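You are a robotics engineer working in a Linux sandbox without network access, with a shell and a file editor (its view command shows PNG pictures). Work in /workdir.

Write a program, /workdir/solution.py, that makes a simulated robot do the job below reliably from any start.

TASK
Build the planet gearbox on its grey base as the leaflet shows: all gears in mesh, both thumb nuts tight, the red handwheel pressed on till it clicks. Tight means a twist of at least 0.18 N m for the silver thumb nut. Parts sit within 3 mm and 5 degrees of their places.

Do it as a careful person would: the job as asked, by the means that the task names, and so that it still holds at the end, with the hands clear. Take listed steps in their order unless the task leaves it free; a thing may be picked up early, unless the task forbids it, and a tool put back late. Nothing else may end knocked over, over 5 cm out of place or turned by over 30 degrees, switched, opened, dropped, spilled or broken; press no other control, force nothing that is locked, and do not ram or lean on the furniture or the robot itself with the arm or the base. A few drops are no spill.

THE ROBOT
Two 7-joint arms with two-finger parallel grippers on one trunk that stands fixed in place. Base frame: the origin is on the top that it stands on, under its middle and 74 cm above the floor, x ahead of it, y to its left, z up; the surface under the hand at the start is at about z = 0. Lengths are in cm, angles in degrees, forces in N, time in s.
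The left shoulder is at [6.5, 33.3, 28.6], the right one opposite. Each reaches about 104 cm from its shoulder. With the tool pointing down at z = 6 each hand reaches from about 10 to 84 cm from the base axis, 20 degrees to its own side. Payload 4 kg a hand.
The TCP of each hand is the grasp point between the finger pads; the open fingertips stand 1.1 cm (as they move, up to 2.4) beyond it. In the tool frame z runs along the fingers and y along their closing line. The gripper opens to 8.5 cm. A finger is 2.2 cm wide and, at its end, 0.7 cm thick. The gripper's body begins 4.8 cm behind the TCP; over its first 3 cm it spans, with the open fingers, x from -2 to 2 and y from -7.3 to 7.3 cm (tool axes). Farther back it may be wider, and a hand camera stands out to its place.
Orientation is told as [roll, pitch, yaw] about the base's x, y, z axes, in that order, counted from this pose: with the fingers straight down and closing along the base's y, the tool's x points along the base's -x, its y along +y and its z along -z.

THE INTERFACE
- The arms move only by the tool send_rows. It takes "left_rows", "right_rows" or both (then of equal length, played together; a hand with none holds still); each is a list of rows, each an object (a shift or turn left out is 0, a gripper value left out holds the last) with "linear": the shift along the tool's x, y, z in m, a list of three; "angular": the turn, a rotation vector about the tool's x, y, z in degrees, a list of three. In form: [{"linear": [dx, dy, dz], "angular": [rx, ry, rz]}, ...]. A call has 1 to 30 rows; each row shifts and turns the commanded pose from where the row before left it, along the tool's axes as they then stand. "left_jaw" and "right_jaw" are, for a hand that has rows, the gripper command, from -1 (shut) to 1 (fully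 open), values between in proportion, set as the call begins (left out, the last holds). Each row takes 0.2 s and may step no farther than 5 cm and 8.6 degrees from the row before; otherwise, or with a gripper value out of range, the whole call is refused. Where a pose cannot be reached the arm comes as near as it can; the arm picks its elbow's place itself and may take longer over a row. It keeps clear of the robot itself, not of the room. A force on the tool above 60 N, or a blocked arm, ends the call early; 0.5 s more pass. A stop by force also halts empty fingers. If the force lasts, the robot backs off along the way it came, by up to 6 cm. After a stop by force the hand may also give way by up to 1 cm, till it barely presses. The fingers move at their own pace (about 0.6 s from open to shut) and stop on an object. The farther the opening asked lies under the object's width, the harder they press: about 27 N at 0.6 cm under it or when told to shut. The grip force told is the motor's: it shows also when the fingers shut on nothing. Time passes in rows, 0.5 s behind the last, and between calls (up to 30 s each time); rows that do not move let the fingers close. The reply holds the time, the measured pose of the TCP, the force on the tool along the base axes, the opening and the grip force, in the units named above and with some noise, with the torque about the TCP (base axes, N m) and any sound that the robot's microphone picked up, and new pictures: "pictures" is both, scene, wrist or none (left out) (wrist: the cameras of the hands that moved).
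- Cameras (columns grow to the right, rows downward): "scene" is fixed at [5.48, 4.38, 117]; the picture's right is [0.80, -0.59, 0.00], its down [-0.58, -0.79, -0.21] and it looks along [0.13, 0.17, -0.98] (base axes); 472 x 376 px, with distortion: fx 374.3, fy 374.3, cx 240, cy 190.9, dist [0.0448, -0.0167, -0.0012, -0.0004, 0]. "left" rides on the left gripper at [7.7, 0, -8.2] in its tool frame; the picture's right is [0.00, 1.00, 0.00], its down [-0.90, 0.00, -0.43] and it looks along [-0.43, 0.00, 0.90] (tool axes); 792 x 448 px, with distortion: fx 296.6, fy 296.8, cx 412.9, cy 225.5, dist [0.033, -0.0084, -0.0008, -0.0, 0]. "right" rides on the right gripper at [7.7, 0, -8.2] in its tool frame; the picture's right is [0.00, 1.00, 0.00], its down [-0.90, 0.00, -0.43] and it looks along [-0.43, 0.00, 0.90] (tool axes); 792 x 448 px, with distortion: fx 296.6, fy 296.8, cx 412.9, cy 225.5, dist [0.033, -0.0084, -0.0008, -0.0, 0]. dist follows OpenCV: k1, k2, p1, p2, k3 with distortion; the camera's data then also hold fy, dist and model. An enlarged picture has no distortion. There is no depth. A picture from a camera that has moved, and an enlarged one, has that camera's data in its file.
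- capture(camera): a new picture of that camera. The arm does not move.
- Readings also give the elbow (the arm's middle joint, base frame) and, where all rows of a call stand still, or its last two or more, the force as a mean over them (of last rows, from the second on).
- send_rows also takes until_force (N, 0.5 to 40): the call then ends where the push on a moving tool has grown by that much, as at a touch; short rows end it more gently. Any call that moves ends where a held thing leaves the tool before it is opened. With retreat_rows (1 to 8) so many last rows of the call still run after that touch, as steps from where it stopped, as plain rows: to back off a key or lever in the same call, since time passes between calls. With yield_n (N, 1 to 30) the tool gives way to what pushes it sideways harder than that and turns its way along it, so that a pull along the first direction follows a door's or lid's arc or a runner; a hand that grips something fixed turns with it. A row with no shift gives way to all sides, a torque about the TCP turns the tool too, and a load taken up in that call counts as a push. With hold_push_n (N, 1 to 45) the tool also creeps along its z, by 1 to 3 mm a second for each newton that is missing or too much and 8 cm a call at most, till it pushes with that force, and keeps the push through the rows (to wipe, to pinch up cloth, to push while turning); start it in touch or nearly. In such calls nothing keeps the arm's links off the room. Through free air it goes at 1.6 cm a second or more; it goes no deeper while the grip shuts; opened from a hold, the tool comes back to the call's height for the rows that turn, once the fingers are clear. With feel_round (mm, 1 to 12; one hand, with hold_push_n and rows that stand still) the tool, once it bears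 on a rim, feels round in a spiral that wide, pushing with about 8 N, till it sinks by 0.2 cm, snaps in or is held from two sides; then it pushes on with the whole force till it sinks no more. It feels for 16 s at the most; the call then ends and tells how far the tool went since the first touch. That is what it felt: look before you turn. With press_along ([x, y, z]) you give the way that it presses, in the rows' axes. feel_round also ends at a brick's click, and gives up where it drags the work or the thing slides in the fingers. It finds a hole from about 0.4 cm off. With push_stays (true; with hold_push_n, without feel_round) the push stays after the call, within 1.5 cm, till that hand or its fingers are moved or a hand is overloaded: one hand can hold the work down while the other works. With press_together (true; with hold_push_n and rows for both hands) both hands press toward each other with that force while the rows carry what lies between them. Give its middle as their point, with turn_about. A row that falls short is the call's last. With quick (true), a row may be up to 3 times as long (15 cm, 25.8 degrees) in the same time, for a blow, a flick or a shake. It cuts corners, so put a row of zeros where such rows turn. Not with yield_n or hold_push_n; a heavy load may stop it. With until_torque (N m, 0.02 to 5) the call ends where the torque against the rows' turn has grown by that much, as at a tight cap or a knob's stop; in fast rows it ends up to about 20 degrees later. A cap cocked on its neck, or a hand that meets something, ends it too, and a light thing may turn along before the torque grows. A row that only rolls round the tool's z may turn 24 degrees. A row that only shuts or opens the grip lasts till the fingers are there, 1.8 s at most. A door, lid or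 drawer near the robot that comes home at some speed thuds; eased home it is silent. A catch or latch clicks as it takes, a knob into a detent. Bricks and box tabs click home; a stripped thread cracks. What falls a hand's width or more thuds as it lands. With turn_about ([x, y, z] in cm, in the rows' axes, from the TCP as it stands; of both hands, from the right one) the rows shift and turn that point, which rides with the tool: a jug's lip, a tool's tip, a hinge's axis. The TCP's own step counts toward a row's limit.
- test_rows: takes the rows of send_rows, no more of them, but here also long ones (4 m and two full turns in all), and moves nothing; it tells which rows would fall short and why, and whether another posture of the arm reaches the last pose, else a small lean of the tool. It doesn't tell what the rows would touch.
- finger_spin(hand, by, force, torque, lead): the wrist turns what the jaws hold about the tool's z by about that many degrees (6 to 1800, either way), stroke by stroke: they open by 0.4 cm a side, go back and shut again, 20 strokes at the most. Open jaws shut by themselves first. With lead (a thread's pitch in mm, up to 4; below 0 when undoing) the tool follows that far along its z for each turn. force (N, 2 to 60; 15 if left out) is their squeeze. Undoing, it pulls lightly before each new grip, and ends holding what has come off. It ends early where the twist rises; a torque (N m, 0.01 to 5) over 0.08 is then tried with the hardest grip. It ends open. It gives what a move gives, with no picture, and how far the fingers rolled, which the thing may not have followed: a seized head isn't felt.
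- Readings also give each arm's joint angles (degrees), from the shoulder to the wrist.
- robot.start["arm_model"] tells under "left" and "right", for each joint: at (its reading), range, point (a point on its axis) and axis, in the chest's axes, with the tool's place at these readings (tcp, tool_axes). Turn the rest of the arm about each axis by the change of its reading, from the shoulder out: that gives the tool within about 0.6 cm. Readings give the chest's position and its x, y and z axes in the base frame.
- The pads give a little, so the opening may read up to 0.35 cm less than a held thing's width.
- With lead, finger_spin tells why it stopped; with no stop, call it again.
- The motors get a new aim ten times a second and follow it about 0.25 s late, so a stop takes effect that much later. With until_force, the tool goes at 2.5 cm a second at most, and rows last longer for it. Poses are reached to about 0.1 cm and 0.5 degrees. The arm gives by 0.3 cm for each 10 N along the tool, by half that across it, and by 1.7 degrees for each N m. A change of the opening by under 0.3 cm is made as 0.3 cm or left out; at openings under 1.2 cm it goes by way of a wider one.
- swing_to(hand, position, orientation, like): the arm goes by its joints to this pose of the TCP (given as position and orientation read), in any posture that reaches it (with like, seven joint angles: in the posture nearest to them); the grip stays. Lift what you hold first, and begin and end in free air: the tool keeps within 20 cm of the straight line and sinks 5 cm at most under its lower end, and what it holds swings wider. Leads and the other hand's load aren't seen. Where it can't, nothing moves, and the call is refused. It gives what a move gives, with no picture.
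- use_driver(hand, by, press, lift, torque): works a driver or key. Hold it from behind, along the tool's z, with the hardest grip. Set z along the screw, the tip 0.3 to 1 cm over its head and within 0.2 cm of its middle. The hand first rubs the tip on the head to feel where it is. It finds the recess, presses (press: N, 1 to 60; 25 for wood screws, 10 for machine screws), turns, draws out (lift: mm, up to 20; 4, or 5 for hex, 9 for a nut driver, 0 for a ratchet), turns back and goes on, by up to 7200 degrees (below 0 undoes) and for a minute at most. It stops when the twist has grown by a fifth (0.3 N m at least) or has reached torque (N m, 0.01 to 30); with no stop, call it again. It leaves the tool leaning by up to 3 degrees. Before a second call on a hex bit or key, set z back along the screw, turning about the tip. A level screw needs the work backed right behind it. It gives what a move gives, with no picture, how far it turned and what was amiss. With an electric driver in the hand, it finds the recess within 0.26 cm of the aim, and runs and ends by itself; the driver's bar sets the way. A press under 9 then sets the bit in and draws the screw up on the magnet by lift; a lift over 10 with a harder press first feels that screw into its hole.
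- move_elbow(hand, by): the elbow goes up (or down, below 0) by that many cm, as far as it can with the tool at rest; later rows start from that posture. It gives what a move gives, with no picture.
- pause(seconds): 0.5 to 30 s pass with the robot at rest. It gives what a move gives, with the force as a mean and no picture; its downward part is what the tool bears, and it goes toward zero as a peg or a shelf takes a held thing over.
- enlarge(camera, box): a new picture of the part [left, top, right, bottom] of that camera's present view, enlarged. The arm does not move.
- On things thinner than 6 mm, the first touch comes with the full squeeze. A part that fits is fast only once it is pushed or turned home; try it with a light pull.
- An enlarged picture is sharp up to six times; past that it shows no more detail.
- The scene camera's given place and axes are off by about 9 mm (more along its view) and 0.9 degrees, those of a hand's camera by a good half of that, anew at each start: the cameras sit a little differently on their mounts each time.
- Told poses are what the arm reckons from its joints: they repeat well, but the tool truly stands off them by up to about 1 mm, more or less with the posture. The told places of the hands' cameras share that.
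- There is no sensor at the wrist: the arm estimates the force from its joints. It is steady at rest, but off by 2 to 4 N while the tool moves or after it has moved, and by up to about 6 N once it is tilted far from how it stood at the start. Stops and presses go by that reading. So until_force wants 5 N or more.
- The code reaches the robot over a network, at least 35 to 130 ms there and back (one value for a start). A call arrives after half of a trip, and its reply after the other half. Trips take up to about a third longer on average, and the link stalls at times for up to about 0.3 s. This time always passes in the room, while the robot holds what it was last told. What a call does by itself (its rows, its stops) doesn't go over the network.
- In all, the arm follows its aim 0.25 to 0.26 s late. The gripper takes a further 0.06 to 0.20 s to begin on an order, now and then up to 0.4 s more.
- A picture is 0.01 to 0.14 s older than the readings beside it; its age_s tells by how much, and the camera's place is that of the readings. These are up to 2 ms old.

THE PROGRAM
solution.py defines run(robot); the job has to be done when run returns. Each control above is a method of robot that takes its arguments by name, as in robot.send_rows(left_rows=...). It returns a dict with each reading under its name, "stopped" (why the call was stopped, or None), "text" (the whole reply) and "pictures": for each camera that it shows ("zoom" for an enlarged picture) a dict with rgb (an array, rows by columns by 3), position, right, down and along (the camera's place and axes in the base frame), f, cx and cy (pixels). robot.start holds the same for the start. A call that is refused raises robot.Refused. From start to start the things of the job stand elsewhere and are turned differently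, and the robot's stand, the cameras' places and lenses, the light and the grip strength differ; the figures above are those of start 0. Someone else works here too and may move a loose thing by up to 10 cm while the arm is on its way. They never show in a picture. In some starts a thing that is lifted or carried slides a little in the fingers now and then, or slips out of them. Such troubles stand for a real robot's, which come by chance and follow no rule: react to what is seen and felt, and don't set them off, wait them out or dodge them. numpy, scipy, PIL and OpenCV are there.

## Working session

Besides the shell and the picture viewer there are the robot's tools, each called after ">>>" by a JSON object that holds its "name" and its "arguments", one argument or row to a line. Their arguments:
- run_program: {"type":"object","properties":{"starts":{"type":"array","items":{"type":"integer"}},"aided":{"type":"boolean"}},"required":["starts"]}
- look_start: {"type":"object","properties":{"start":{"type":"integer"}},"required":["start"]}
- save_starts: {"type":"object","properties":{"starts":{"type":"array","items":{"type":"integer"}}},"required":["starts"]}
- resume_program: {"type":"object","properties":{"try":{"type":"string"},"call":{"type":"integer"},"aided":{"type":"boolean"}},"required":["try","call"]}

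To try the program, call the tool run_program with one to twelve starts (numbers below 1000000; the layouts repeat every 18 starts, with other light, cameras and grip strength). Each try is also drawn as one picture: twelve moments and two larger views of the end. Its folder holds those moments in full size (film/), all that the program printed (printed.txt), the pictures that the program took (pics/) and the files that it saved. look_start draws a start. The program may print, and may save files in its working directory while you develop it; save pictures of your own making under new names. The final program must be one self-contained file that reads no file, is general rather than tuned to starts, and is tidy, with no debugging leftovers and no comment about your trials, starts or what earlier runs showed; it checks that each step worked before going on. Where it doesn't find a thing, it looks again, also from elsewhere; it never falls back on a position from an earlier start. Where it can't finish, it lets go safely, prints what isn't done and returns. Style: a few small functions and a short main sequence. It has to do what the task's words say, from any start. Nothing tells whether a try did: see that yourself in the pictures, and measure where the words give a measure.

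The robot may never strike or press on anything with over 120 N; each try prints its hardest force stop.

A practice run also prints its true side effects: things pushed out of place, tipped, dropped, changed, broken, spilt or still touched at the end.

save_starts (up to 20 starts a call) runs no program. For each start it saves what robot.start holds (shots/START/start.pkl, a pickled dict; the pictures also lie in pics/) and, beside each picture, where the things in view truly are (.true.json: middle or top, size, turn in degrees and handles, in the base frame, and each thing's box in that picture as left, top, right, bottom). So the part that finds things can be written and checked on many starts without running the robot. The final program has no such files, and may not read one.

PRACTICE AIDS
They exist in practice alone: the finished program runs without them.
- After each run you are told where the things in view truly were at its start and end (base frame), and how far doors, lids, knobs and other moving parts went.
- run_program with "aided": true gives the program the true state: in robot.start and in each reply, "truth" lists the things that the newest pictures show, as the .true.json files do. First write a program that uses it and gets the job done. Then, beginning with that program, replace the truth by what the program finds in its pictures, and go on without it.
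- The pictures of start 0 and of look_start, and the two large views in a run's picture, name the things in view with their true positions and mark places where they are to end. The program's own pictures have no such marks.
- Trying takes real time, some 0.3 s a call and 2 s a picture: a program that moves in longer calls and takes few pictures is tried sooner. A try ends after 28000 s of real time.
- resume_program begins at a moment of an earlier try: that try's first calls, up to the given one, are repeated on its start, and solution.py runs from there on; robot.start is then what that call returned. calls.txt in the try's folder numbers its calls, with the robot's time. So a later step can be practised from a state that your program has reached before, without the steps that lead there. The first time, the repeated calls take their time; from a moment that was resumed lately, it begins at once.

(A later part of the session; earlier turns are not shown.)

>>> {"name": "run_program", "arguments": {
  "starts": [19,20,22,24,28,29]
}}

```text
start 19: the program ran to its end; ended at 2771 s after 1232 calls; force stops 0; side effects: none; picture: runs/025_start19/film.png
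truly, at the start (base frame, cm): steel axle middle [37.9, -28.8, 2.3], turned 49.0 degrees; blue planet gear middle [24.1, 52.1, 1.2], turned -130.0 degrees; steel axle middle [42.3, -17.3, 2.3], turned -113.0 degrees; blue planet gear middle [21.0, 26.8, 1.2], turned -150.0 degrees; steel axle middle [45.8, 10.2, 2.3], turned -43.0 degrees; blue planet gear middle [32.6, 51.2, 1.2], turned 13.0 degrees; orange sun gear middle [46.7, 1.7, 3.3], turned -12.0 degrees; plywood ring gear middle [37.7, 36.9, 0.7], turned 161.0 degrees; clear bridge plate middle [55.3, -13.0, 0.5], turned -148.0 degrees; black spacer middle [22.3, -20.7, 1.3], turned 170.0 degrees; black spacer middle [40.7, -5.6, 1.3], turned -117.0 degrees; brass collar bush middle [19.5, 3.9, 0.9], turned -29.0 degrees; silver thumb nut middle [16.7, -13.7, 0.9], turned -127.0 degrees; silver thumb nut middle [14.5, -7.3, 0.9], turned 103.0 degrees; red handwheel middle [47.9, -26.2, 1.2], turned -21.0 degrees; gearbox leaflet middle [61.6, 20.8, 13.3], turned -92.0 degrees
truly, at the end (base frame, cm): steel axle middle [32.5, 9.4, 2.7], turned -45.0 degrees; blue planet gear middle [32.5, 9.4, 2.8], turned -135.0 degrees; steel axle middle [32.5, 15.6, 2.7], turned -82.0 degrees; blue planet gear middle [37.9, 12.5, 2.8], turned 138.0 degrees; steel axle middle [37.9, 12.5, 2.7], turned -44.0 degrees; blue planet gear middle [32.5, 15.6, 2.8], turned -74.0 degrees; orange sun gear middle [34.3, 12.5, 3.9], turned 29.0 degrees; plywood ring gear middle [34.3, 12.5, 2.3], turned -180.0 degrees; clear bridge plate middle [35.3, 12.5, 4.5], turned -90.0 degrees; black spacer middle [34.4, 3.7, 2.8], turned -177.0 degrees; brass collar bush middle [34.3, 12.5, 5.0], turned -28.0 degrees; silver thumb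 nut middle [34.3, 21.3, 5.8], turned -92.0 degrees; silver thumb nut middle [34.3, 3.7, 5.8], turned 112.0 degrees; red handwheel middle [34.3, 12.5, 7.3], turned 0.0 degrees
The gearbox is built.

start 20: the program ran to its end; ended at 3058 s after 1246 calls; force stops 0; side effects: none; picture: runs/025_start20/film.png
truly, at the start (base frame, cm): steel axle middle [47.0, 11.5, 2.3], turned -116.0 degrees; blue planet gear middle [44.4, 45.0, 1.2], turned -18.0 degrees; steel axle middle [58.6, -23.5, 2.3], turned 23.0 degrees; blue planet gear middle [41.4, 37.2, 1.2], turned 59.0 degrees; steel axle middle [30.9, -26.4, 2.3], turned 10.0 degrees; blue planet gear middle [11.7, 47.7, 1.2], turned 105.0 degrees; orange sun gear middle [27.4, -36.5, 3.3], turned -88.0 degrees; plywood ring gear middle [27.0, 32.0, 0.7], turned 68.0 degrees; clear bridge plate middle [44.1, -13.0, 0.5], turned -90.0 degrees; black spacer middle [42.0, 0.3, 1.3], turned -90.0 degrees; black spacer middle [26.8, -1.0, 1.3], turned -114.0 degrees; brass collar bush middle [55.6, -14.7, 0.9], turned 16.0 degrees; silver thumb nut middle [47.1, 2.9, 0.9], turned -19.0 degrees; silver thumb nut middle [22.2, -15.0, 0.9], turned 75.0 degrees; red handwheel middle [36.1, -37.0, 1.2], turned -100.0 degrees; gearbox leaflet middle [61.9, 11.0, 13.3], turned -86.0 degrees
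truly, at the end (base frame, cm): steel axle middle [37.9, 12.5, 2.7], turned -130.0 degrees; blue planet gear middle [32.5, 15.6, 2.8], turned -104.0 degrees; steel axle middle [32.5, 9.4, 2.7], turned 76.0 degrees; blue planet gear middle [37.9, 12.5, 2.8], turned 47.0 degrees; steel axle middle [32.5, 15.6, 2.7], turned 55.0 degrees; blue planet gear middle [32.5, 9.4, 2.8], turned -77.0 degrees; orange sun gear middle [34.3, 12.5, 3.9], turned 179.0 degrees; plywood ring gear middle [34.2, 12.6, 2.3], turned 40.0 degrees; clear bridge plate middle [35.2, 12.5, 4.5], turned -90.0 degrees; black spacer middle [34.3, 3.7, 2.8], turned -116.0 degrees; black spacer middle [34.3, 21.4, 2.8], turned 177.0 degrees; brass collar bush middle [34.3, 12.5, 5.0], turned -134.0 degrees; silver thumb nut middle [34.3, 3.7, 5.8], turned -53.0 degrees; silver thumb nut middle [34.3, 21.3, 5.8], turned 86.0 degrees; red handwheel middle [34.3, 12.5, 7.3], turned -68.0 degrees
The gearbox is built.

start 22: the program ran to its end; ended at 5621 s after 2498 calls; force stops 0; side effects: none; picture: runs/025_start22/film.png
truly, at the start (base frame, cm): steel axle middle [18.2, 23.0, 2.3], turned 90.0 degrees; steel axle middle [27.5, 4.4, 2.3], turned -73.0 degrees; blue planet gear middle [21.6, 45.3, 1.2], turned 75.0 degrees; steel axle middle [58.5, 2.7, 2.3], turned -158.0 degrees; orange sun gear middle [27.8, -11.7, 3.3], turned 88.0 degrees; plywood ring gear middle [36.9, 46.1, 0.7], turned 110.0 degrees; clear bridge plate middle [43.1, -1.6, 0.5], turned -89.0 degrees; black spacer middle [27.1, -0.9, 1.3], turned -177.0 degrees; black spacer middle [21.1, 35.8, 1.3], turned 54.0 degrees; brass collar bush middle [51.5, -24.6, 0.9], turned 123.0 degrees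; silver thumb nut middle [41.7, -29.1, 0.9], turned -176.0 degrees; silver thumb nut middle [30.5, -21.7, 0.9], turned -96.0 degrees; red handwheel middle [19.0, -14.0, 1.2], turned 105.0 degrees; gearbox leaflet middle [61.1, 31.2, 13.3], turned -89.0 degrees; axle holder middle [34.3, -3.0, 0.8], turned -90.0 degrees
truly, at the end (base frame, cm): steel axle middle [37.9, 22.5, 2.7], turned 77.0 degrees; blue planet gear middle [32.5, 25.6, 2.8], turned 45.0 degrees; steel axle middle [32.5, 25.6, 2.7], turned -73.0 degrees; blue planet gear middle [37.9, 22.5, 2.8], turned 136.0 degrees; steel axle middle [32.5, 19.4, 2.7], turned -173.0 degrees; blue planet gear middle [32.5, 19.4, 2.8], turned 135.0 degrees; orange sun gear middle [34.3, 22.5, 3.9], turned 60.0 degrees; plywood ring gear middle [34.3, 22.5, 2.3], turned 70.0 degrees; clear bridge plate middle [35.2, 22.5, 4.5], turned -90.0 degrees; black spacer middle [34.2, 13.7, 2.8], turned -23.0 degrees; black spacer middle [34.4, 31.3, 2.8], turned -142.0 degrees; brass collar bush middle [34.3, 22.5, 5.0], turned -178.0 degrees; silver thumb nut middle [34.3, 31.3, 5.8], turned -83.0 degrees; silver thumb nut middle [34.3, 13.7, 5.8], turned 38.0 degrees; red handwheel middle [34.3, 22.5, 7.3], turned 51.0 degrees
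The gearbox is built.

start 24: the program ran to its end; ended at 5645 s after 2783 calls; force stops 0; side effects: none; picture: runs/025_start24/film.png
truly, at the start (base frame, cm): steel axle middle [52.7, -14.3, 2.3], turned -97.0 degrees; blue planet gear middle [18.6, 45.5, 1.2], turned 150.0 degrees; steel axle middle [47.1, 23.7, 2.3], turned -108.0 degrees; blue planet gear middle [18.8, 37.6, 1.2], turned -126.0 degrees; steel axle middle [45.2, 7.0, 2.3], turned -82.0 degrees; blue planet gear middle [24.0, 26.7, 1.2], turned 63.0 degrees; orange sun gear middle [18.9, -25.6, 3.3], turned 16.0 degrees; plywood ring gear middle [43.3, 50.6, 0.7], turned -117.0 degrees; clear bridge plate middle [44.1, -13.0, 0.5], turned -90.0 degrees; black spacer middle [49.6, -28.8, 1.3], turned 30.0 degrees; black spacer middle [17.1, -35.2, 1.3], turned 155.0 degrees; brass collar bush middle [37.4, -36.3, 0.9], turned 128.0 degrees; silver thumb nut middle [13.4, -5.7, 0.9], turned 95.0 degrees; silver thumb nut middle [46.2, 0.9, 0.9], turned 41.0 degrees; red handwheel middle [24.1, -14.9, 1.2], turned -74.0 degrees; gearbox leaflet middle [60.9, 13.4, 13.3], turned -90.0 degrees
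truly, at the end (base frame, cm): steel axle middle [32.5, 9.4, 2.7], turned -56.0 degrees; blue planet gear middle [32.5, 9.4, 2.8], turned 75.0 degrees; steel axle middle [32.5, 15.6, 2.7], turned -124.0 degrees; blue planet gear middle [32.5, 15.6, 2.8], turned -163.0 degrees; steel axle middle [37.9, 12.5, 2.7], turned -81.0 degrees; blue planet gear middle [37.9, 12.5, 2.8], turned -16.0 degrees; orange sun gear middle [34.3, 12.5, 3.9], turned -1.0 degrees; plywood ring gear middle [34.2, 12.5, 2.3], turned 170.0 degrees; clear bridge plate middle [35.2, 12.5, 4.5], turned -90.0 degrees; black spacer middle [34.3, 3.7, 2.8], turned 118.0 degrees; brass collar bush middle [34.3, 12.5, 5.0], turned -168.0 degrees; silver thumb nut middle [34.3, 21.3, 5.8], turned 74.0 degrees; silver thumb nut middle [34.3, 3.7, 5.8], turned 81.0 degrees; red handwheel middle [34.3, 12.5, 7.3], turned -92.0 degrees
The gearbox is built.

start 28: the program ran to its end; ended at 3397 s after 1648 calls; force stops 0; side effects: none; picture: runs/025_start28/film.png
truly, at the start (base frame, cm): blue planet gear middle [32.0, 39.5, 1.2], turned -28.0 degrees; steel axle middle [38.9, 7.8, 2.3], turned -29.0 degrees; blue planet gear middle [29.0, 23.2, 1.2], turned 69.0 degrees; steel axle middle [11.4, -0.6, 2.3], turned 78.0 degrees; blue planet gear middle [37.4, 24.0, 1.2], turned 175.0 degrees; orange sun gear middle [41.0, -26.4, 3.3], turned -89.0 degrees; plywood ring gear middle [3.1, 16.7, 0.7], turned 127.0 degrees; clear bridge plate middle [40.9, -39.6, 0.5], turned -169.0 degrees; black spacer middle [41.1, 16.2, 1.3], turned 61.0 degrees; black spacer middle [20.5, -27.3, 1.3], turned -32.0 degrees; brass collar bush middle [45.0, -19.6, 0.9], turned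 158.0 degrees; silver thumb nut middle [52.3, -13.0, 0.9], turned -104.0 degrees; silver thumb nut middle [22.8, -41.1, 0.9], turned 50.0 degrees; red handwheel middle [16.4, -35.1, 1.2], turned 116.0 degrees; gearbox leaflet middle [56.2, 12.5, 13.3], turned -91.0 degrees; axle holder middle [29.3, -18.0, 0.8], turned -90.0 degrees
truly, at the end (base frame, cm): blue planet gear middle [27.5, 4.4, 2.8], turned -164.0 degrees; steel axle middle [32.9, 7.5, 2.7], turned 32.0 degrees; blue planet gear middle [32.9, 7.5, 2.8], turned 15.0 degrees; steel axle middle [27.5, 10.6, 2.7], turned 139.0 degrees; blue planet gear middle [27.5, 10.6, 2.8], turned -135.0 degrees; orange sun gear middle [29.3, 7.5, 3.9], turned -58.0 degrees; plywood ring gear middle [29.3, 7.5, 2.3], turned 91.0 degrees; clear bridge plate middle [30.2, 7.6, 4.5], turned -90.0 degrees; black spacer middle [29.2, -1.3, 2.8], turned 117.0 degrees; black spacer middle [29.3, 16.3, 2.8], turned 23.0 degrees; brass collar bush middle [29.3, 7.5, 5.0], turned 78.0 degrees; silver thumb nut middle [29.3, 16.3, 5.8], turned -119.0 degrees; silver thumb nut middle [29.3, -1.3, 5.8], turned -102.0 degrees; red handwheel middle [29.3, 7.5, 7.3], turned -136.0 degrees
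The gearbox is built.

start 29: the program ran to its end; ended at 2224 s after 1007 calls; force stops 0; side effects: none; picture: runs/025_start29/film.png
truly, at the start (base frame, cm): steel axle middle [13.1, -16.2, 2.3], turned -180.0 degrees; blue planet gear middle [20.1, 1.3, 1.2], turned -114.0 degrees; steel axle middle [48.5, -10.5, 2.3], turned 85.0 degrees; blue planet gear middle [22.2, 26.9, 1.2], turned -105.0 degrees; steel axle middle [23.3, -27.4, 2.3], turned 128.0 degrees; blue planet gear middle [43.8, -9.3, 1.2], turned 75.0 degrees; orange sun gear middle [14.3, -60.8, 3.3], turned 171.0 degrees; plywood ring gear middle [34.1, 5.8, 0.7], turned 108.0 degrees; clear bridge plate middle [63.1, -49.1, 0.5], turned 86.0 degrees; black spacer middle [44.9, -24.8, 1.3], turned 3.0 degrees; black spacer middle [40.0, -63.5, 1.3], turned -90.0 degrees; brass collar bush middle [52.8, -56.9, 0.9], turned -55.0 degrees; silver thumb nut middle [23.4, -35.3, 0.9], turned 133.0 degrees; silver thumb nut middle [40.6, -39.8, 0.9], turned 4.0 degrees; red handwheel middle [25.2, -57.0, 1.2], turned 24.0 degrees; axle holder middle [34.3, -43.0, 0.8], turned -90.0 degrees
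truly, at the end (base frame, cm): steel axle middle [32.5, -20.6, 2.7], turned -96.0 degrees; blue planet gear middle [32.5, -14.4, 2.8], turned -107.0 degrees; steel axle middle [37.9, -17.5, 2.7], turned 38.0 degrees; blue planet gear middle [32.5, -20.6, 2.8], turned -102.0 degrees; steel axle middle [32.5, -14.4, 2.7], turned 128.0 degrees; blue planet gear middle [37.9, -17.5, 2.8], turned 75.0 degrees; orange sun gear middle [34.3, -17.5, 3.9], turned -31.0 degrees; plywood ring gear middle [34.4, -17.5, 2.3], turned 30.0 degrees; clear bridge plate middle [35.1, -17.6, 4.6], turned -90.0 degrees; black spacer middle [34.4, -26.3, 2.9], turned -86.0 degrees; black spacer middle [34.4, -8.7, 2.9], turned 37.0 degrees; brass collar bush middle [34.2, -17.5, 5.1], turned 5.0 degrees; silver thumb nut middle [37.1, -30.1, 0.9], turned 144.0 degrees; silver thumb nut middle [40.6, -39.8, 0.9], turned 4.0 degrees; red handwheel middle [25.2, -57.0, 1.2], turned 24.0 degrees; axle holder middle [34.3, -43.0, 0.8], turned -90.0 degrees
Stopped: a nut could not be fitted. Not done: thumb nut, tightening it, thumb nut, tightening it, handwheel.
```

```bash
cd /workdir; ls; ls runs | tail -20; wc -l src/*.py; cat ev.sh; ./ev.sh 025_start29 | cut -c1-220 | head -90
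```

```text
__pycache__
dev
ev.sh
lg.sh
mk.sh
mkd.sh
pics
runs
shots
solution.py
src
start0
sum.py
023_start14
023_start5
023_start7
023_start8
024_start10
024_start11
024_start13
024_start15
024_start16
024_start17
024_start2
024_start4
024_start6
024_start9
025_start19
025_start20
025_start22
025_start24
025_start28
025_start29
  225 src/a_shapes.py
  155 src/b_vision.py
  171 src/c_arm.py
  174 src/d_bench.py
   78 src/e_base.py
  191 src/f_parts.py
  262 src/g_grip.py
  187 src/h_fit.py
   59 src/i_main.py
 1502 total
#!/bin/bash
# the notable events of a run
awk '/^=====/{step=$2" "$3} /^COUNT|^TROUBLE|^ASIDE|^SLID|^REFUSED|^DETOUR|^DRAW|^DROPPED|Traceback/{print step": "$0} /^PLAN/{if($NF=="False"||$(NF-3)!=0)print step": "$0} /^MEASURE/{s=$0; sub(/ moved.*/,"",s); n=split(s,a," "); if(a[n]<0.8)print step": "$0} /^SEAT/{if($NF<0.55 && step!~/gear/)print step": "$0}' /workdir/runs/$1/log.txt | sed 's/  */ /g' | uniq -c | sed 's/^ *1 //; s/^ *//' | cut -c1-${W:-140}
: COUNT {} odd []
2 axle: DROPPED axle [ 4.77 -1.38 9.11] [ 37.37 -22.04 11.75]
2 axle: TROUBLE dropped on purpose
2 axle: MEASURE axle [54.11 -9.66 2.4 ] 0.0 0.0 moved [0.76 1.28 0.1 ] 2
2 axle: TROUBLE a axle is not where it was
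6 planet: DETOUR right 4 9
9 spacer: DROPPED spacer [ 4.48 -2.93 7.01] [ 38.78 -11.61 9.8 ]
9 spacer: TROUBLE dropped on purpose
9 spacer: PLAN spacer right [ 16.36 49.49 92.07 23.75 56.36 -105.29] 25 2.7 81 False
9 spacer: SLID change [-0.1 0.09 0.16] [-0. 0.03 0. ] 0.93
9 spacer: ASIDE spacer [41.45 17.68 0.92] 90 [ 58. 48.62 90.88 -16.28 22.07 31.95]
9 spacer: PLAN spacer left [-54.82 46.3 126.8 78.65 40.89 10.55] 40 3.6 80 False
9 spacer: ASIDE spacer [50.4 14.46 -0.05] 0 [ -52.02 59.16 91.56 51.31 65.03 -149.84]
9 spacer: REFUSED swing_to was refused: it found no way there; nothing moved
2 10 bridge: DETOUR right 3 10
10 bridge: DROPPED plate [ 2.52 -4.91 4.99] [ 36.7 -22.41 9.42]
10 bridge: TROUBLE dropped on purpose
10 bridge: MEASURE plate [ 42.9 -25.33 1.32] 9.2 0.65 moved [-0.04 0.01 -0.16] 2
10 bridge: PLAN plate right [ 9.29 41.31 108.91 3.42 38.74 -64.41] 9 8.5 55 False
10 bridge: SLID change [-0.05 -0.06 -0.39] [ 5.63 -2.38 -0.07] 0.92
10 bridge: ASIDE plate [26.39 10.52 -0.05] 0 [ 67.42 44.4 103.48 -11.21 28.76 -3.03]
12 thumb: DROPPED nut [ 2.72 -3.69 4.1 ] [ 37.06 -29.97 10.55]
12 thumb: TROUBLE dropped on purpose
4 12 thumb: DETOUR left 0 7
12 thumb: TROUBLE the left hand has no place to wait
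4 12 thumb: DETOUR left 0 7
12 thumb: TROUBLE the left hand has no place to wait
4 12 thumb: DETOUR left 0 7
12 thumb: TROUBLE the left hand has no place to wait
4 12 thumb: DETOUR left 0 7
12 thumb: TROUBLE the left hand has no place to wait
4 12 thumb: DETOUR left 0 8
12 thumb: TROUBLE the left hand has no place to wait
4 12 thumb: DETOUR left 0 8
12 thumb: TROUBLE the left hand has no place to wait
4 12 thumb: DETOUR left 0 8
12 thumb: TROUBLE the left hand has no place to wait
4 12 thumb: DETOUR left 0 8
12 thumb: TROUBLE the left hand has no place to wait
4 12 thumb: DETOUR left 0 8
12 thumb: TROUBLE the left hand has no place to wait
4 12 thumb: DETOUR left 0 8
12 thumb: TROUBLE the left hand has no place to wait
4 12 thumb: DETOUR left 0 8
12 thumb: TROUBLE the left hand has no place to wait
4 12 thumb: DETOUR left 0 8
12 thumb: TROUBLE the left hand has no place to wait
4 12 thumb: DETOUR left 0 8
12 thumb: TROUBLE the left hand has no place to wait
12 12 thumb: DETOUR left 0 9
```

```bash
cd /workdir; cat src/h_fit.py src/i_main.py
```

```text
# ---------------------------------------------------------------- fitting

ATTEMPTS = 14
NUT_DOWN, LEAD, TWIST = 3.4, 1.25, 0.35


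def mesh_turn(bench, kind):
    """The turn at which a gear's teeth fall between those of the gears that are there."""
    suns, planets = ([bearing((inv(bench.base) @ gear.pose)[:, 0]) for gear in bench.fitted(name)] for name in ("sun", "planet"))
    if kind == "planet":
        return 15 - suns[0]
    return bearing(polar(1, 12 * np.array(planets)).sum(0)) / 36 if kind == "ring" else 0


def seats(bench, base, kind, place):
    """All the poses that put a part in its place on the base."""
    turns = mesh_turn(bench, kind) + np.arange(0, 360, KINDS[kind].period or 15)
    return [base @ frame((*place, KINDS[kind].level)) @ spin(turn) for turn in turns]


def hover(bench, hand, goals):
    """Brings the held part just over its seat, and returns the seat."""
    load, entry = hand.load, KINDS[hand.load.kind].entry
    for _ in range(3):
        ends = ranked_goals(bench, hand, load.pose, hand.width, goals, least=-0.3)
        if not ends or lean_of(load.pose @ DOWN) > 36:
            raise Trouble(f"the {load.kind} sits too badly in the fingers")
        goal = ends[0][1]
        tool = goal @ inv(load.pose)
        travel(bench, hand, up(entry + 2) @ tool)
        check_load(hand)
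        if norm((goal @ inv(load.pose) - tool)[:3, 3]) < 0.6:
            break
    for height in (0.9, 0.5, 0.25):
        hand.move(up(entry + height) @ goal @ inv(load.pose), step=0.4, until_force=10)
    log('   off', (hand.pose @ load.pose - goal)[:3, 3], turn_of(inv(goal) @ hand.pose @ load.pose))
    return goal


def press(hand, force, **options):
    """Pushes the held part straight down."""
    return hand.send([{}] * 8, hold_push_n=force, press_along=(-hand.pose[2, :3]).tolist(), **options)


def wiggle(hand):
    """Turns the held part to and fro about its axis under a light push."""
    part, held = hand.pose @ hand.load.pose, hand.load.pose
    turns = np.sin(np.radians(np.arange(18, 361, 18))) * 25 / hand.load.solid.radius
    hand.follow([part @ spin(turn) @ inv(held) for turn in turns], hold_push_n=6, press_along=(-hand.pose[2, :3]).tolist())


def sink(hand, goal):
    """Lowers the held part into its seat, feeling for the way where it catches; tells whether it got there."""
    def height():
        if not holds(hand):
            raise Trouble(f"the {hand.load.kind} has slipped")
        log('   height', (hand.pose @ hand.load.pose - goal)[:3, 3], turn_of(inv(goal) @ hand.pose @ hand.load.pose))
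        return (hand.pose @ hand.load.pose - goal)[2, 3]

    hand.move(up(-0.25) @ goal @ inv(hand.load.pose), step=0.15, until_force=6)
    for way in ("press", "press", "feel", "press", "wiggle", "press"):
        if height() < (0.15 if way == "press" else 0.35):
            return True
        if way == "wiggle":
            wiggle(hand)
        else:
            press(hand, 8, **{"feel_round": 3} if way == "feel" else {})
    return height() < 0.35


def put(bench, hand, goals):
    """Puts the held part in its seat and lets go; the handwheel is pressed till it clicks."""
    kind = hand.load.kind
    for _ in range(2):
        goal = hover(bench, hand, goals)
        hand.heard = ""
        if sink(hand, goal):
            for force in (20, 28, 36) if kind == "wheel" else ():
                if not clicked(hand):
                    press(hand, force)
            if kind != "wheel" or clicked(hand):
                return let_go(bench, hand)
        hand.move(up(KINDS[kind].entry + 1.5) @ goal @ inv(hand.load.pose), step=0.5, until_force=20)
    raise Trouble(f"the {kind} does not go into its seat")


def clicked(hand):
    return "snap" in hand.heard or "click" in hand.heard


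def seen_at(bench, hand, kind, seat):
    """The part that the hand's camera sees in a seat, or None."""
    part = Thing(kind, seat, fitted=True)
    screens = [thing for thing in bench.screens(part) if thing.kind != kind or norm(thing.middle - part.middle) > 1]
    view = hand.look(part.middle, 2 * part.solid.size + 3, screens)
    period = KINDS[kind].period % 360
    guess = likely_poses([view], part.solid, [seat @ spin(turn) for turn in np.arange(0, period or 1, 2)], grid(0.1, 0.05), 0.08, 1)[0]
    sight = spin(bearing(view.pose[:3, 3] - part.middle))
    part.pose, score = refine([view], part.solid, guess, (0, 0.1, 0.3, 0.3, 0.3, 0, 3 * bool(KINDS[kind].period)), sight)
    log('SEAT', kind, (part.pose - seat)[:3, 3], turn_of(inv(seat) @ part.pose), round(float(score), 2))
    return part if score > 0.55 and norm((part.pose - seat)[:3, 3]) < 0.35 else None


def inspect(bench, kind, place, level):
    """Looks, from up to three sides, whether a part sits in its place; notes it there if so."""
    hand = min(bench.hands, key=parked)
    seat = hand.base @ frame((*place, level))
    for attempt in range(3):
        roll = hand.posture(hand.pose)[5]
        sides = (pose for pose in viewpoints(bench, hand, seat[:3, 3], 13) if abs(hand.posture(pose)[5] - roll) > 70)
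        near = attempt == 0 and norm((hand.pose - seat)[:3, 3]) < 15
        part = (near or visit(bench, hand, sides)) and seen_at(bench, hand, kind, seat)
        if part:
            part.pose = bench.base @ frame((*place, level)) @ spin(bearing((inv(seat) @ part.pose)[:, 0]))
            bench.things = [thing for thing in bench.things if thing.kind != kind or norm(thing.middle - part.middle) > 1] + [part]
            return True
    return False


def install(bench, kind, place=(0, 0)):
    """Fetches a part and puts it in its place, again and again until it is seen there."""
    bench.mishaps = 0
    for attempt in range(ATTEMPTS):
        try:
            empty_hands(bench)
            goals = seats(bench, bench.base, kind, place)
            if attempt and norm((bench.last_seen - goals[0][:3, 3])[:2]) < 2 and inspect(bench, kind, place, KINDS[kind].level):
                return
            plan = fetch(bench, kind, goals)
            if plan.direct:
                put(bench, plan.hand, seats(bench, plan.hand.base, kind, place))
        except Trouble as trouble:
            log('TROUBLE', trouble)
            back_off(bench)
    raise Trouble(f"a {kind} could not be fitted")


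def back_off(bench):
    bench.mishaps += 1
    for hand in bench.hands:
        if not parked(hand):
            hand.move(up(4) @ hand.pose, step=0.8, until_force=20)


def read_teeth(bench):
    """Looks again how the gears that are in place stand turned."""
    for gear in bench.fitted("sun") + bench.fitted("planet"):
        inspect(bench, gear.kind, apply(inv(bench.base), gear.pose[:3, 3])[:2], KINDS[gear.kind].level)


def turn_nut(bench, place, by):
    """Spins the nut on a stud with the fingers, and returns why that stopped, if it did."""
    width = KINDS["nut"].bands[0][0]
    gap = width + 1.2
    at = (*place, NUT_DOWN + 0.9 + fingertip(gap))
    plans = [Plan(hand, tool, width, gap, strain(bench, hand, tool, gap, bench.obstacles(hand, bench.fitted("nut"))) + 10 * parked(hand))
             for hand in bench.hands for tool in [hand.base @ tool_pose(at, heading) for heading in range(0, 360, 30)]]
    plan = min(plans, key=lambda plan: plan.cost)
    hand = plan.hand
    hand.set_gap(gap)
    travel(bench, hand, up(4) @ plan.tool)
    for height in (2, 0.5, 0):
        if hand.move(up(height) @ plan.tool, step=0.5, until_force=10)["stopped"]:
            raise Trouble("the fingers met something at the nut")
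    reply = hand.call("finger_spin", hand=hand.name, by=by, lead=float(np.sign(by) * LEAD), torque=TWIST)
    hand.set_gap(gap)
    hand.move(up(4) @ hand.pose, step=0.8)
    hand.move(up(5) @ plan.tool)
    hand.call("move_elbow", hand=hand.name, by=20)
    return reply["stopped"] or ""


def tighten(bench, place):
    """Screws a nut down until the twist tells that it is tight, and looks that it is down on the plate."""
    for _ in range(8):
        try:
            why = turn_nut(bench, place, 1800)
            if "torque asked for" in why or "too hard" in why:
                if inspect(bench, "nut", place, NUT_DOWN):
                    return
                turn_nut(bench, place, -400)
        except Trouble as trouble:
            log('TROUBLE', trouble)
            back_off(bench)
    raise Trouble("a nut could not be tightened")


# ---------------------------------------------------------------- the job

def survey(robot):
    """Finds the base, the leaflet and the parts."""
    readings = dict(robot.start)
    hands = [Hand(robot, name, readings) for name in ("left", "right")]
    bench = Bench(hands, find_base(hands))
    for hand in hands[::-1]:
        calibrate(bench, hand)
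    find_leaflet(bench)
    bench.last_seen = apply(bench.base, (0, 200, 0))
    search(bench, KINDS, 28)
    return bench


def fit_gear(bench, kind, place=(0, 0)):
    read_teeth(bench)
    install(bench, kind, place)


STEPS = [*[("axle", install, "axle", place) for place in AXLE_SEATS],
         ("sun gear", install, "sun"),
         *[("planet gear", fit_gear, "planet", place) for place in AXLE_SEATS],
         ("ring gear", fit_gear, "ring"),
         *[("spacer", install, "spacer", place) for place in STUD_SEATS],
         ("bridge plate", install, "plate"),
         ("collar bush", install, "bush"),
         *[step for place in STUD_SEATS for step in (("thumb nut", install, "nut", place), ("tightening it", tighten, place))],
         ("handwheel", install, "wheel")]


def stand_clear(bench):
    """Puts down what is still held and lifts both hands away."""
    for _ in range(3):
        try:
            empty_hands(bench)
            for hand in bench.hands:
                if not parked(hand):
                    park(bench, hand)
            return
        except Trouble:
            back_off(bench)


def run(robot):
    bench, steps = None, list(STEPS)
    try:
        bench = survey(robot)
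        while steps:
            _, step, *details = steps[0]
            step(bench, *details)
            steps.pop(0)
        print("The gearbox is built.")
    except Trouble as trouble:
        print(f"Stopped: {trouble}. Not done: {', '.join(name for name, *_ in steps)}.")
    if bench:
        stand_clear(bench)
```

```bash
cd /workdir; cat src/c_arm.py src/d_bench.py
```

```text
# ---------------------------------------------------------------- the arms

DOWN = frame(turn=(180, 0, 0))
OPEN = 8.5


def tool_pose(at, heading, tilt=0):
    """Fingers down, the camera on the side of heading; tilt swings the fingers away from that side."""
    return frame(at) @ spin(heading) @ pitch(tilt) @ DOWN


def pitch(angle):
    return frame(turn=(0, angle, 0))


def fingertip(gap):
    """How far the fingertips stand beyond the TCP."""
    return np.sqrt(5.75 ** 2 - (gap / 2 - 0.55) ** 2) - 3.3


def hand_boxes(gap):
    """The room that the hand takes, as (low corner, high corner) in the tool frame; y stands for both sides."""
    tip, pad = fingertip(gap), gap / 2
    return np.array([[(-1.1, pad, tip - 1.2), (1.1, pad + 0.8, tip)], [(-1.2, pad, tip - 3.8), (1.2, pad + 1.5, tip - 1.2)],
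                     [(-2, pad, -4.8), (2, pad + 3.5, tip - 3.8)], [(-2.3, 0, -7.8), (2.3, 7.6, -4.5)],
                     [(-6.3, 0, -38), (6.3, 7.6, -7.8)], [(2, 0, -14), (11.3, 4.2, -6)]])


def from_boxes(boxes, points):
    """How far points of the tool frame keep from the boxes, up to 3 cm; below 0 if they are inside."""
    points = points[(abs(points - (0, 0, -14)) < (16, 16, 26)).all(1)]
    points[:, 1] = abs(points[:, 1])
    outside = np.maximum(boxes[:, :1] - points, points - boxes[:, 1:])
    return (norm(np.maximum(outside, 0), axis=2) + np.minimum(outside.max(2), 0)).min(initial=3)


def fingers_solid(gap):
    tip, pad = fingertip(gap), max(gap / 2, 0.05)
    return Solid(-8, *[(z, box(-x, x, pad, pad + y), box(-x, x, -pad - y, -pad))
                       for z, x, y in ((tip - 3.8, 2, 5), (tip - 1.2, 1.15, 1.5), (tip + 0.05, 1.15, 0.9))], step=2)


def between(start, goal, share):
    pose = start @ frame(turn=turn_of(inv(start) @ goal) * share)
    pose[:3, 3] += (goal - start)[:3, 3] * share
    return pose


class Hand:
    def __init__(self, robot, name, readings):
        self.robot, self.name, self.readings = robot, name, readings
        model = robot.start["arm_model"][name]
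        joints = np.array(model["point"] + [model["tcp"]]) + robot.start["chest position"]
        self.shoulder = np.r_[joints[0, :2], joints[1, 2]]
        self.links = norm(joints[[3, 5, 7]] - joints[[1, 3, 5]], axis=1)
        self.side = np.sign(model["axis"][0][2])
        self.lens = robot.start["pictures"][name]
        self.mount = inv(self.pose) @ camera_pose(self.lens)
        self.mount_error = np.eye(4)
        self.base = None
        self.load, self.width = None, 0
        self.heard = ""

    def read(self, what):
        return np.array(self.readings[f"{self.name}_{what}"], float)

    @property
    def pose(self):
        turn = Rotation.from_euler("xyz", self.read("orientation"), degrees=True).as_rotvec(degrees=True)
        return frame(self.read("position"), turn) @ DOWN @ spin(180)

    @property
    def gap(self):
        return float(self.read("finger_gap"))

    def call(self, control, **arguments):
        try:
            reply = getattr(self.robot, control)(**arguments)
        except self.robot.Refused as refusal:
            raise Trouble(f"{control} was refused: {refusal}") from None
        self.readings.update(reply)
        self.heard += str(reply.get("heard", ""))
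        return reply

    def posture(self, tool):
        """The arm's angles for a tool pose with the elbow straight up: swivel, stoop, bend, twist, nod and roll."""
        upper, fore, last = self.links
        wrist = apply(tool, (0, 0, -last)) - self.shoulder
        bend = np.degrees(np.arccos(np.clip((wrist @ wrist - upper ** 2 - fore ** 2) / (2 * upper * fore), -1, 1)))
        stoop = bearing((wrist[2], norm(wrist[:2]))) - bearing(polar(fore, bend) + (upper, 0))
        rest = inv(spin(bearing(wrist)) @ pitch(stoop + bend)) @ tool
        return np.array([bearing(wrist), stoop, bend, bearing(rest[:2, 2]), lean_of(rest), bearing(rest[2, :2] * [1, -1])])

    def slack(self, tool):
        """By how many degrees the arm stays within its ranges, and in front of the mast, at a tool pose."""
        angles = self.posture(tool) * (np.sign(self.shoulder[1]), 1, 1, 1, 1, 1)
        return min(*(angles - (-91, -40, 18, -120, 12, -162)), *((115, 90, 141, 120, 112, 162) - angles))

    def limbs(self, angles):
        """The frames of the elbow, the wrist and the tool at the arm's angles."""
        swivel, stoop, bend, twist, nod, roll = angles
        elbow = frame(self.shoulder) @ spin(swivel) @ pitch(stoop) @ up(self.links[0])
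        wrist = elbow @ pitch(bend) @ up(self.links[1])
        return np.array([elbow, wrist, wrist @ spin(twist) @ pitch(nod) @ spin(roll + 180) @ up(self.links[2])])

    def arc(self, start, goal, step):
        """Poses at most step cm apart that lead round the shoulder from start to goal."""
        ends = [pose[:3, 3] - self.shoulder for pose in (start, goal)]
        ends = np.array([[norm(end[:2]), bearing(end), end[2], *self.posture(pose)] for end, pose in zip(ends, (start, goal))])
        length = norm((ends[1] - ends[0])[:3] * (1, np.radians(ends[:, 0].max()), 1))
        count = int(max(length, *abs(ends[1] - ends[0])[6:] * (0.6, 0.6, 0.1)) / step) + 1
        stations = np.linspace(*ends, count + 1)[1:]
        poses = [self.limbs(station[3:])[2] for station in stations]
        for pose, (out, angle, z) in zip(poses, stations[:, :3]):
            pose[:3, 3] = self.shoulder + np.r_[polar(out, angle), z]
        return poses

    def sweep(self, start, goal):
        """The poses that the tool passes when the joints turn evenly from start to goal."""
        ends = self.posture(start), self.posture(goal)
        count = int(max(norm((goal - start)[:3, 3]) / 1.5, abs(ends[1] - ends[0]).max() / 10)) + 2
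        return [self.limbs(angles)[2] for angles in np.linspace(*ends, count)[1:]]

    def send(self, rows, **options):
        if "gap" in options:
            options[f"{self.name}_jaw"] = float(np.clip(2 * options.pop("gap") / OPEN - 1, -1, 1))
        return self.call("send_rows", **{f"{self.name}_rows": rows}, **options)

    def follow(self, poses, **options):
        """Goes through the poses, a row to each."""
        steps = [inv(a) @ b for a, b in zip([self.pose] + poses, poses)]
        rows = [dict(linear=(step[:3, 3] / 100).tolist(), angular=turn_of(step).tolist()) for step in steps]
        for first in range(0, len(rows), 28):
            reply = self.send(rows[first:first + 28] + [{}] * 2, **options)
            if reply["stopped"]:
                break
        return reply

    def move(self, goal, step=1.5, **options):
        """Goes straight to a pose nearby, at most step cm to a row."""
        start = self.pose
        count = int(max(norm((goal - start)[:3, 3]) / step, norm(turn_of(inv(start) @ goal)) / 6)) + 1
        return self.follow([between(start, goal, (k + 1) / count) for k in range(count)], **options)

    def swing(self, goal):
        """Goes to a pose by the joints, and ends with the elbow straight up."""
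        swivel, stoop, bend, twist, nod, roll = self.posture(goal)
        like = [self.side * swivel, stoop, 0, bend, -self.side * twist, nod, -self.side * roll]
        turn = Rotation.from_matrix((goal @ spin(180) @ DOWN)[:3, :3]).as_euler("xyz", degrees=True)
        try:
            return self.call("swing_to", hand=self.name, position=goal[:3, 3].tolist(), orientation=turn.tolist(),
                             like=np.array(like).tolist())
        except Trouble as refusal:
            log('REFUSED', refusal)
            return self.follow(self.arc(self.pose, goal, 0.6))

    def set_gap(self, gap):
        return self.send([{}] * 4, gap=gap)

    def look(self, point, size, screens=()):
        """An enlarged picture that shows about size cm round a point."""
        self.call("pause", seconds=0.5)
        seen = apply(inv(self.pose @ self.mount @ self.mount_error), point)
        limit = np.array(self.lens["rgb"].shape[1::-1])
        half = np.clip(size / 2 * self.lens["f"] / seen[2], limit[1] / 12, limit[1] / 2.2) * limit / limit[1]
        centre = np.clip(self.lens["f"] * seen[:2] / seen[2] + (self.lens["cx"], self.lens["cy"]), half, limit - half)
        reply = self.call("enlarge", camera=self.name, box=np.r_[centre - half, centre + half].astype(int).tolist())
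        fingers = Thing("fingers", self.pose, solid=fingers_solid(self.gap))
        return View(reply["pictures"]["zoom"], self.pose @ self.mount, self.mount_error, [fingers, *screens])


# ---------------------------------------------------------------- the bench, and ways across it

BENCH = np.array([40, 60])
PARK_HEIGHT = 48
CHANCE = random.Random(0)


class Bench:
    """What is known of the bench: the base stands in its middle, and walls rise at its far and left edges."""

    def __init__(self, hands, base):
        self.hands, self.base = hands, base
        self.things = [Thing("base", base), Thing("mast", frame()), *[Thing("post", frame((*hand.shoulder[:2], 0))) for hand in hands],
                       *[Thing("leaflet", self.leaflet_at(23, y, 0)) for y in (-12, 12)]]
        self.last_seen = base[:3, 3]
        self.mishaps = 0

    def leaflet_at(self, x, y, angle):
        return self.base @ frame((x, y, -BASE_HEIGHT)) @ spin(angle) @ frame(turn=(90, 0, 0))

    def whim(self):
        """A chance cost that grows with the mishaps, so that the same thing is not tried again and again."""
        return CHANCE.uniform(0, 5 * max(0, self.mishaps - 1))

    def forget(self, thing):
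        self.things.remove(thing)
        self.last_seen = thing.middle

    def loose(self, kind):
        return [thing for thing in self.things if thing.kind == kind and not thing.fitted]

    def fitted(self, kind):
        return [thing for thing in self.things if thing.kind == kind and thing.fitted]

    def lacks(self, kind):
        """Whether a part of this kind is still missing, or has not been made out for sure."""
        return sum(thing.kind == kind and thing.score > SURE for thing in self.things) < KINDS[kind].count

    def note(self, thing):
        """Adds a thing that was seen; where that makes too many of its kind, the least sure one goes."""
        self.things = [other for other in self.things if other not in self.loose(thing.kind) or norm(other.middle - thing.middle) > 1.5]
        self.things.append(thing)
        if len(self.loose(thing.kind) + self.fitted(thing.kind)) > KINDS[thing.kind].count:
            self.things.remove(min(self.loose(thing.kind), key=lambda other: other.score))

    def screens(self, part):
        """The things that may hide some of a part."""
        return [thing for thing in self.things if thing is not part and norm((thing.middle - part.middle)[:2]) < thing.solid.size + 12]

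    def tall(self):
        return [thing for thing in self.things if thing.kind in ("post", "mast", "leaflet")]

    def obstacles(self, hand, but=()):
        waiting = [apply(other.pose @ up(-48), POST.skin * (1.6, 1.6, 1)) for other in self.hands
                   if other is not hand and parked(other)]
        return np.vstack(waiting + [thing.skin for thing in self.things if thing not in but])

    def within(self, points, margin):
        return (abs(apply(inv(self.base), points)[..., :2]) < BENCH - margin).all(-1)

    def spots(self, step, margin):
        """Points all over the bench's top."""
        spots = apply(self.base, grid(BENCH.max(), step) - (0, 0, BASE_HEIGHT))
        return spots[self.within(spots, margin)]

    def from_walls(self, points):
        return (BENCH - apply(inv(self.base), points)[:, :2]).min()

    def clearance(self, hand, tool, gap, obstacles, load=None):
        """How far the arm at a tool pose keeps from the room; load holds the points of a part in the tool frame."""
        boxes = hand_boxes(gap)
        if load is not None:
            boxes = np.r_[boxes, [[load.min(0) * (1, 0, 1), np.where((0, 1, 0), abs(load).max(0), load.max(0))]]]
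        corners = np.array([corner for low, high in boxes for corner in product(*zip(low, high))])
        corners = apply(tool, np.vstack([corners, corners * (1, -1, 1)]))
        elbow_room = 4 * (self.from_walls(hand.limbs(hand.posture(tool))[:2, :3, 3]) - 7)
        return min(from_boxes(boxes, apply(inv(tool), obstacles)), self.from_walls(corners), 10 * corners[:, 2].min(), elbow_room)

    def allows(self, hand, tool, gap, obstacles, margin, load=None):
        return hand.slack(tool) > 0 and self.clearance(hand, tool, gap, obstacles, load) > margin


def room_round(spots, things):
    """How far each spot is from the nearest of the things, seen from above."""
    return KDTree(np.vstack([thing.skin[:, :2] for thing in things])).query(spots[:, :2])[0]


def raised(pose, height):
    return up(max(0, height - pose[2, 3])) @ pose


def legs(hand, corners):
    """Splits a way into (start, goal, straight): it goes straight where it only rises or sinks a little, else by the joints."""
    for start, goal in zip(corners, corners[1:]):
        upright, rise = np.allclose(start[:2], goal[:2]), abs(goal[2, 3] - start[2, 3])
        poses = [start] + ([] if upright and rise < 0.01 else hand.arc(start, goal, 10 if upright else 18))
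        yield from ((a, b, upright and rise < 10) for a, b in zip(poses, poses[1:]))


def detour(start, goal, free):
    """Corners that lead round the tall things, or None: short moves are tried by chance from both ends until two can be joined."""
    ways = [[[start]], [[goal]]]
    for end in [0, 1] * 150:
        way, other = CHANCE.choice(ways[end]), CHANCE.choice(ways[1 - end][-3:])
        upright = tool_pose(way[-1][:3, 3], bearing(way[-1][:, 1]) + 90 + CHANCE.gauss(0, 60))
        pose = frame((CHANCE.gauss(0, 7), CHANCE.gauss(0, 7), 0)) @ between(way[-1], upright, CHANCE.random())
        if free([way[-1], pose]):
            ways[end].append(way + [pose])
            if free([pose, other[-1]]):
                return (way + [pose] + other[::-1])[::1 - 2 * end]
    return None


def route(bench, hand, goal):
    """The corners of a free way to goal, or None: up, across and down."""
    start, obstacles, gap = hand.pose, bench.obstacles(hand), hand.gap

    def free(corners, margin=0.4, load=hand.load and hand.load.skin):
        return all(hand.slack(pose) > -3 and bench.clearance(hand, pose, gap, obstacles, load) > margin
                   for a, b, straight in legs(hand, corners) for pose in (hand.arc(a, b, 1.5) if straight else hand.sweep(a, b)))

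    heights = [height for height in (0, 8, 10, 12, 14, 16, 19, 24, 31, 38)
               if free([start, raised(start, height)], -0.5, None) and free([raised(goal, height), goal], 0, None)]
    for margin, height in product((2, 0.8), heights):
        across = [raised(start, height), raised(goal, height)]
        if free(across, margin):
            return [start, *across, goal]
    height = min(heights, key=lambda height: abs(height - 19), default=0)
    across = heights and detour(raised(start, height), raised(goal, height), free)
    log('DETOUR', hand.name, len(across or []), len(heights))
    return [start, *across, goal] if across else None


def go(hand, corners):
    for _, pose, straight in legs(hand, corners):
        reply = hand.move(pose) if straight else hand.swing(pose)
        if reply["stopped"] or norm(hand.read("wrist_force")) > 15:
            raise Trouble(f"the {hand.name} hand was stopped on its way")


def visit(bench, hand, poses):
    """Brings a hand to the first of the poses that it has a way to, with the other hand parked; False if there is none."""
    for pose in islice(poses, 8):
        if route(bench, hand, pose):
            for other in bench.hands:
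                if other is not hand and not parked(other):
                    park(bench, other)
            corners = route(bench, hand, pose)
            if corners:
                go(hand, corners)
                return True
    return False


def travel(bench, hand, goal):
    if not visit(bench, hand, [goal]):
        raise Trouble(f"the {hand.name} hand has no free way")


def parked(hand):
    return hand.pose[2, 3] > PARK_HEIGHT - 2


def park(bench, hand):
    """Lifts a hand high, as far out to its own side as the wall lets it."""
    obstacles = bench.obstacles(hand)
    for angle in np.sign(hand.shoulder[1]) * np.arange(60, -30, -6):
        goal = tool_pose((*hand.shoulder[:2] + polar(42, angle), PARK_HEIGHT), angle)
        corners = bench.allows(hand, goal, OPEN, obstacles, 2.5) and route(bench, hand, goal)
        if corners:
            return go(hand, corners)
    raise Trouble(f"the {hand.name} hand has no place to wait")
```

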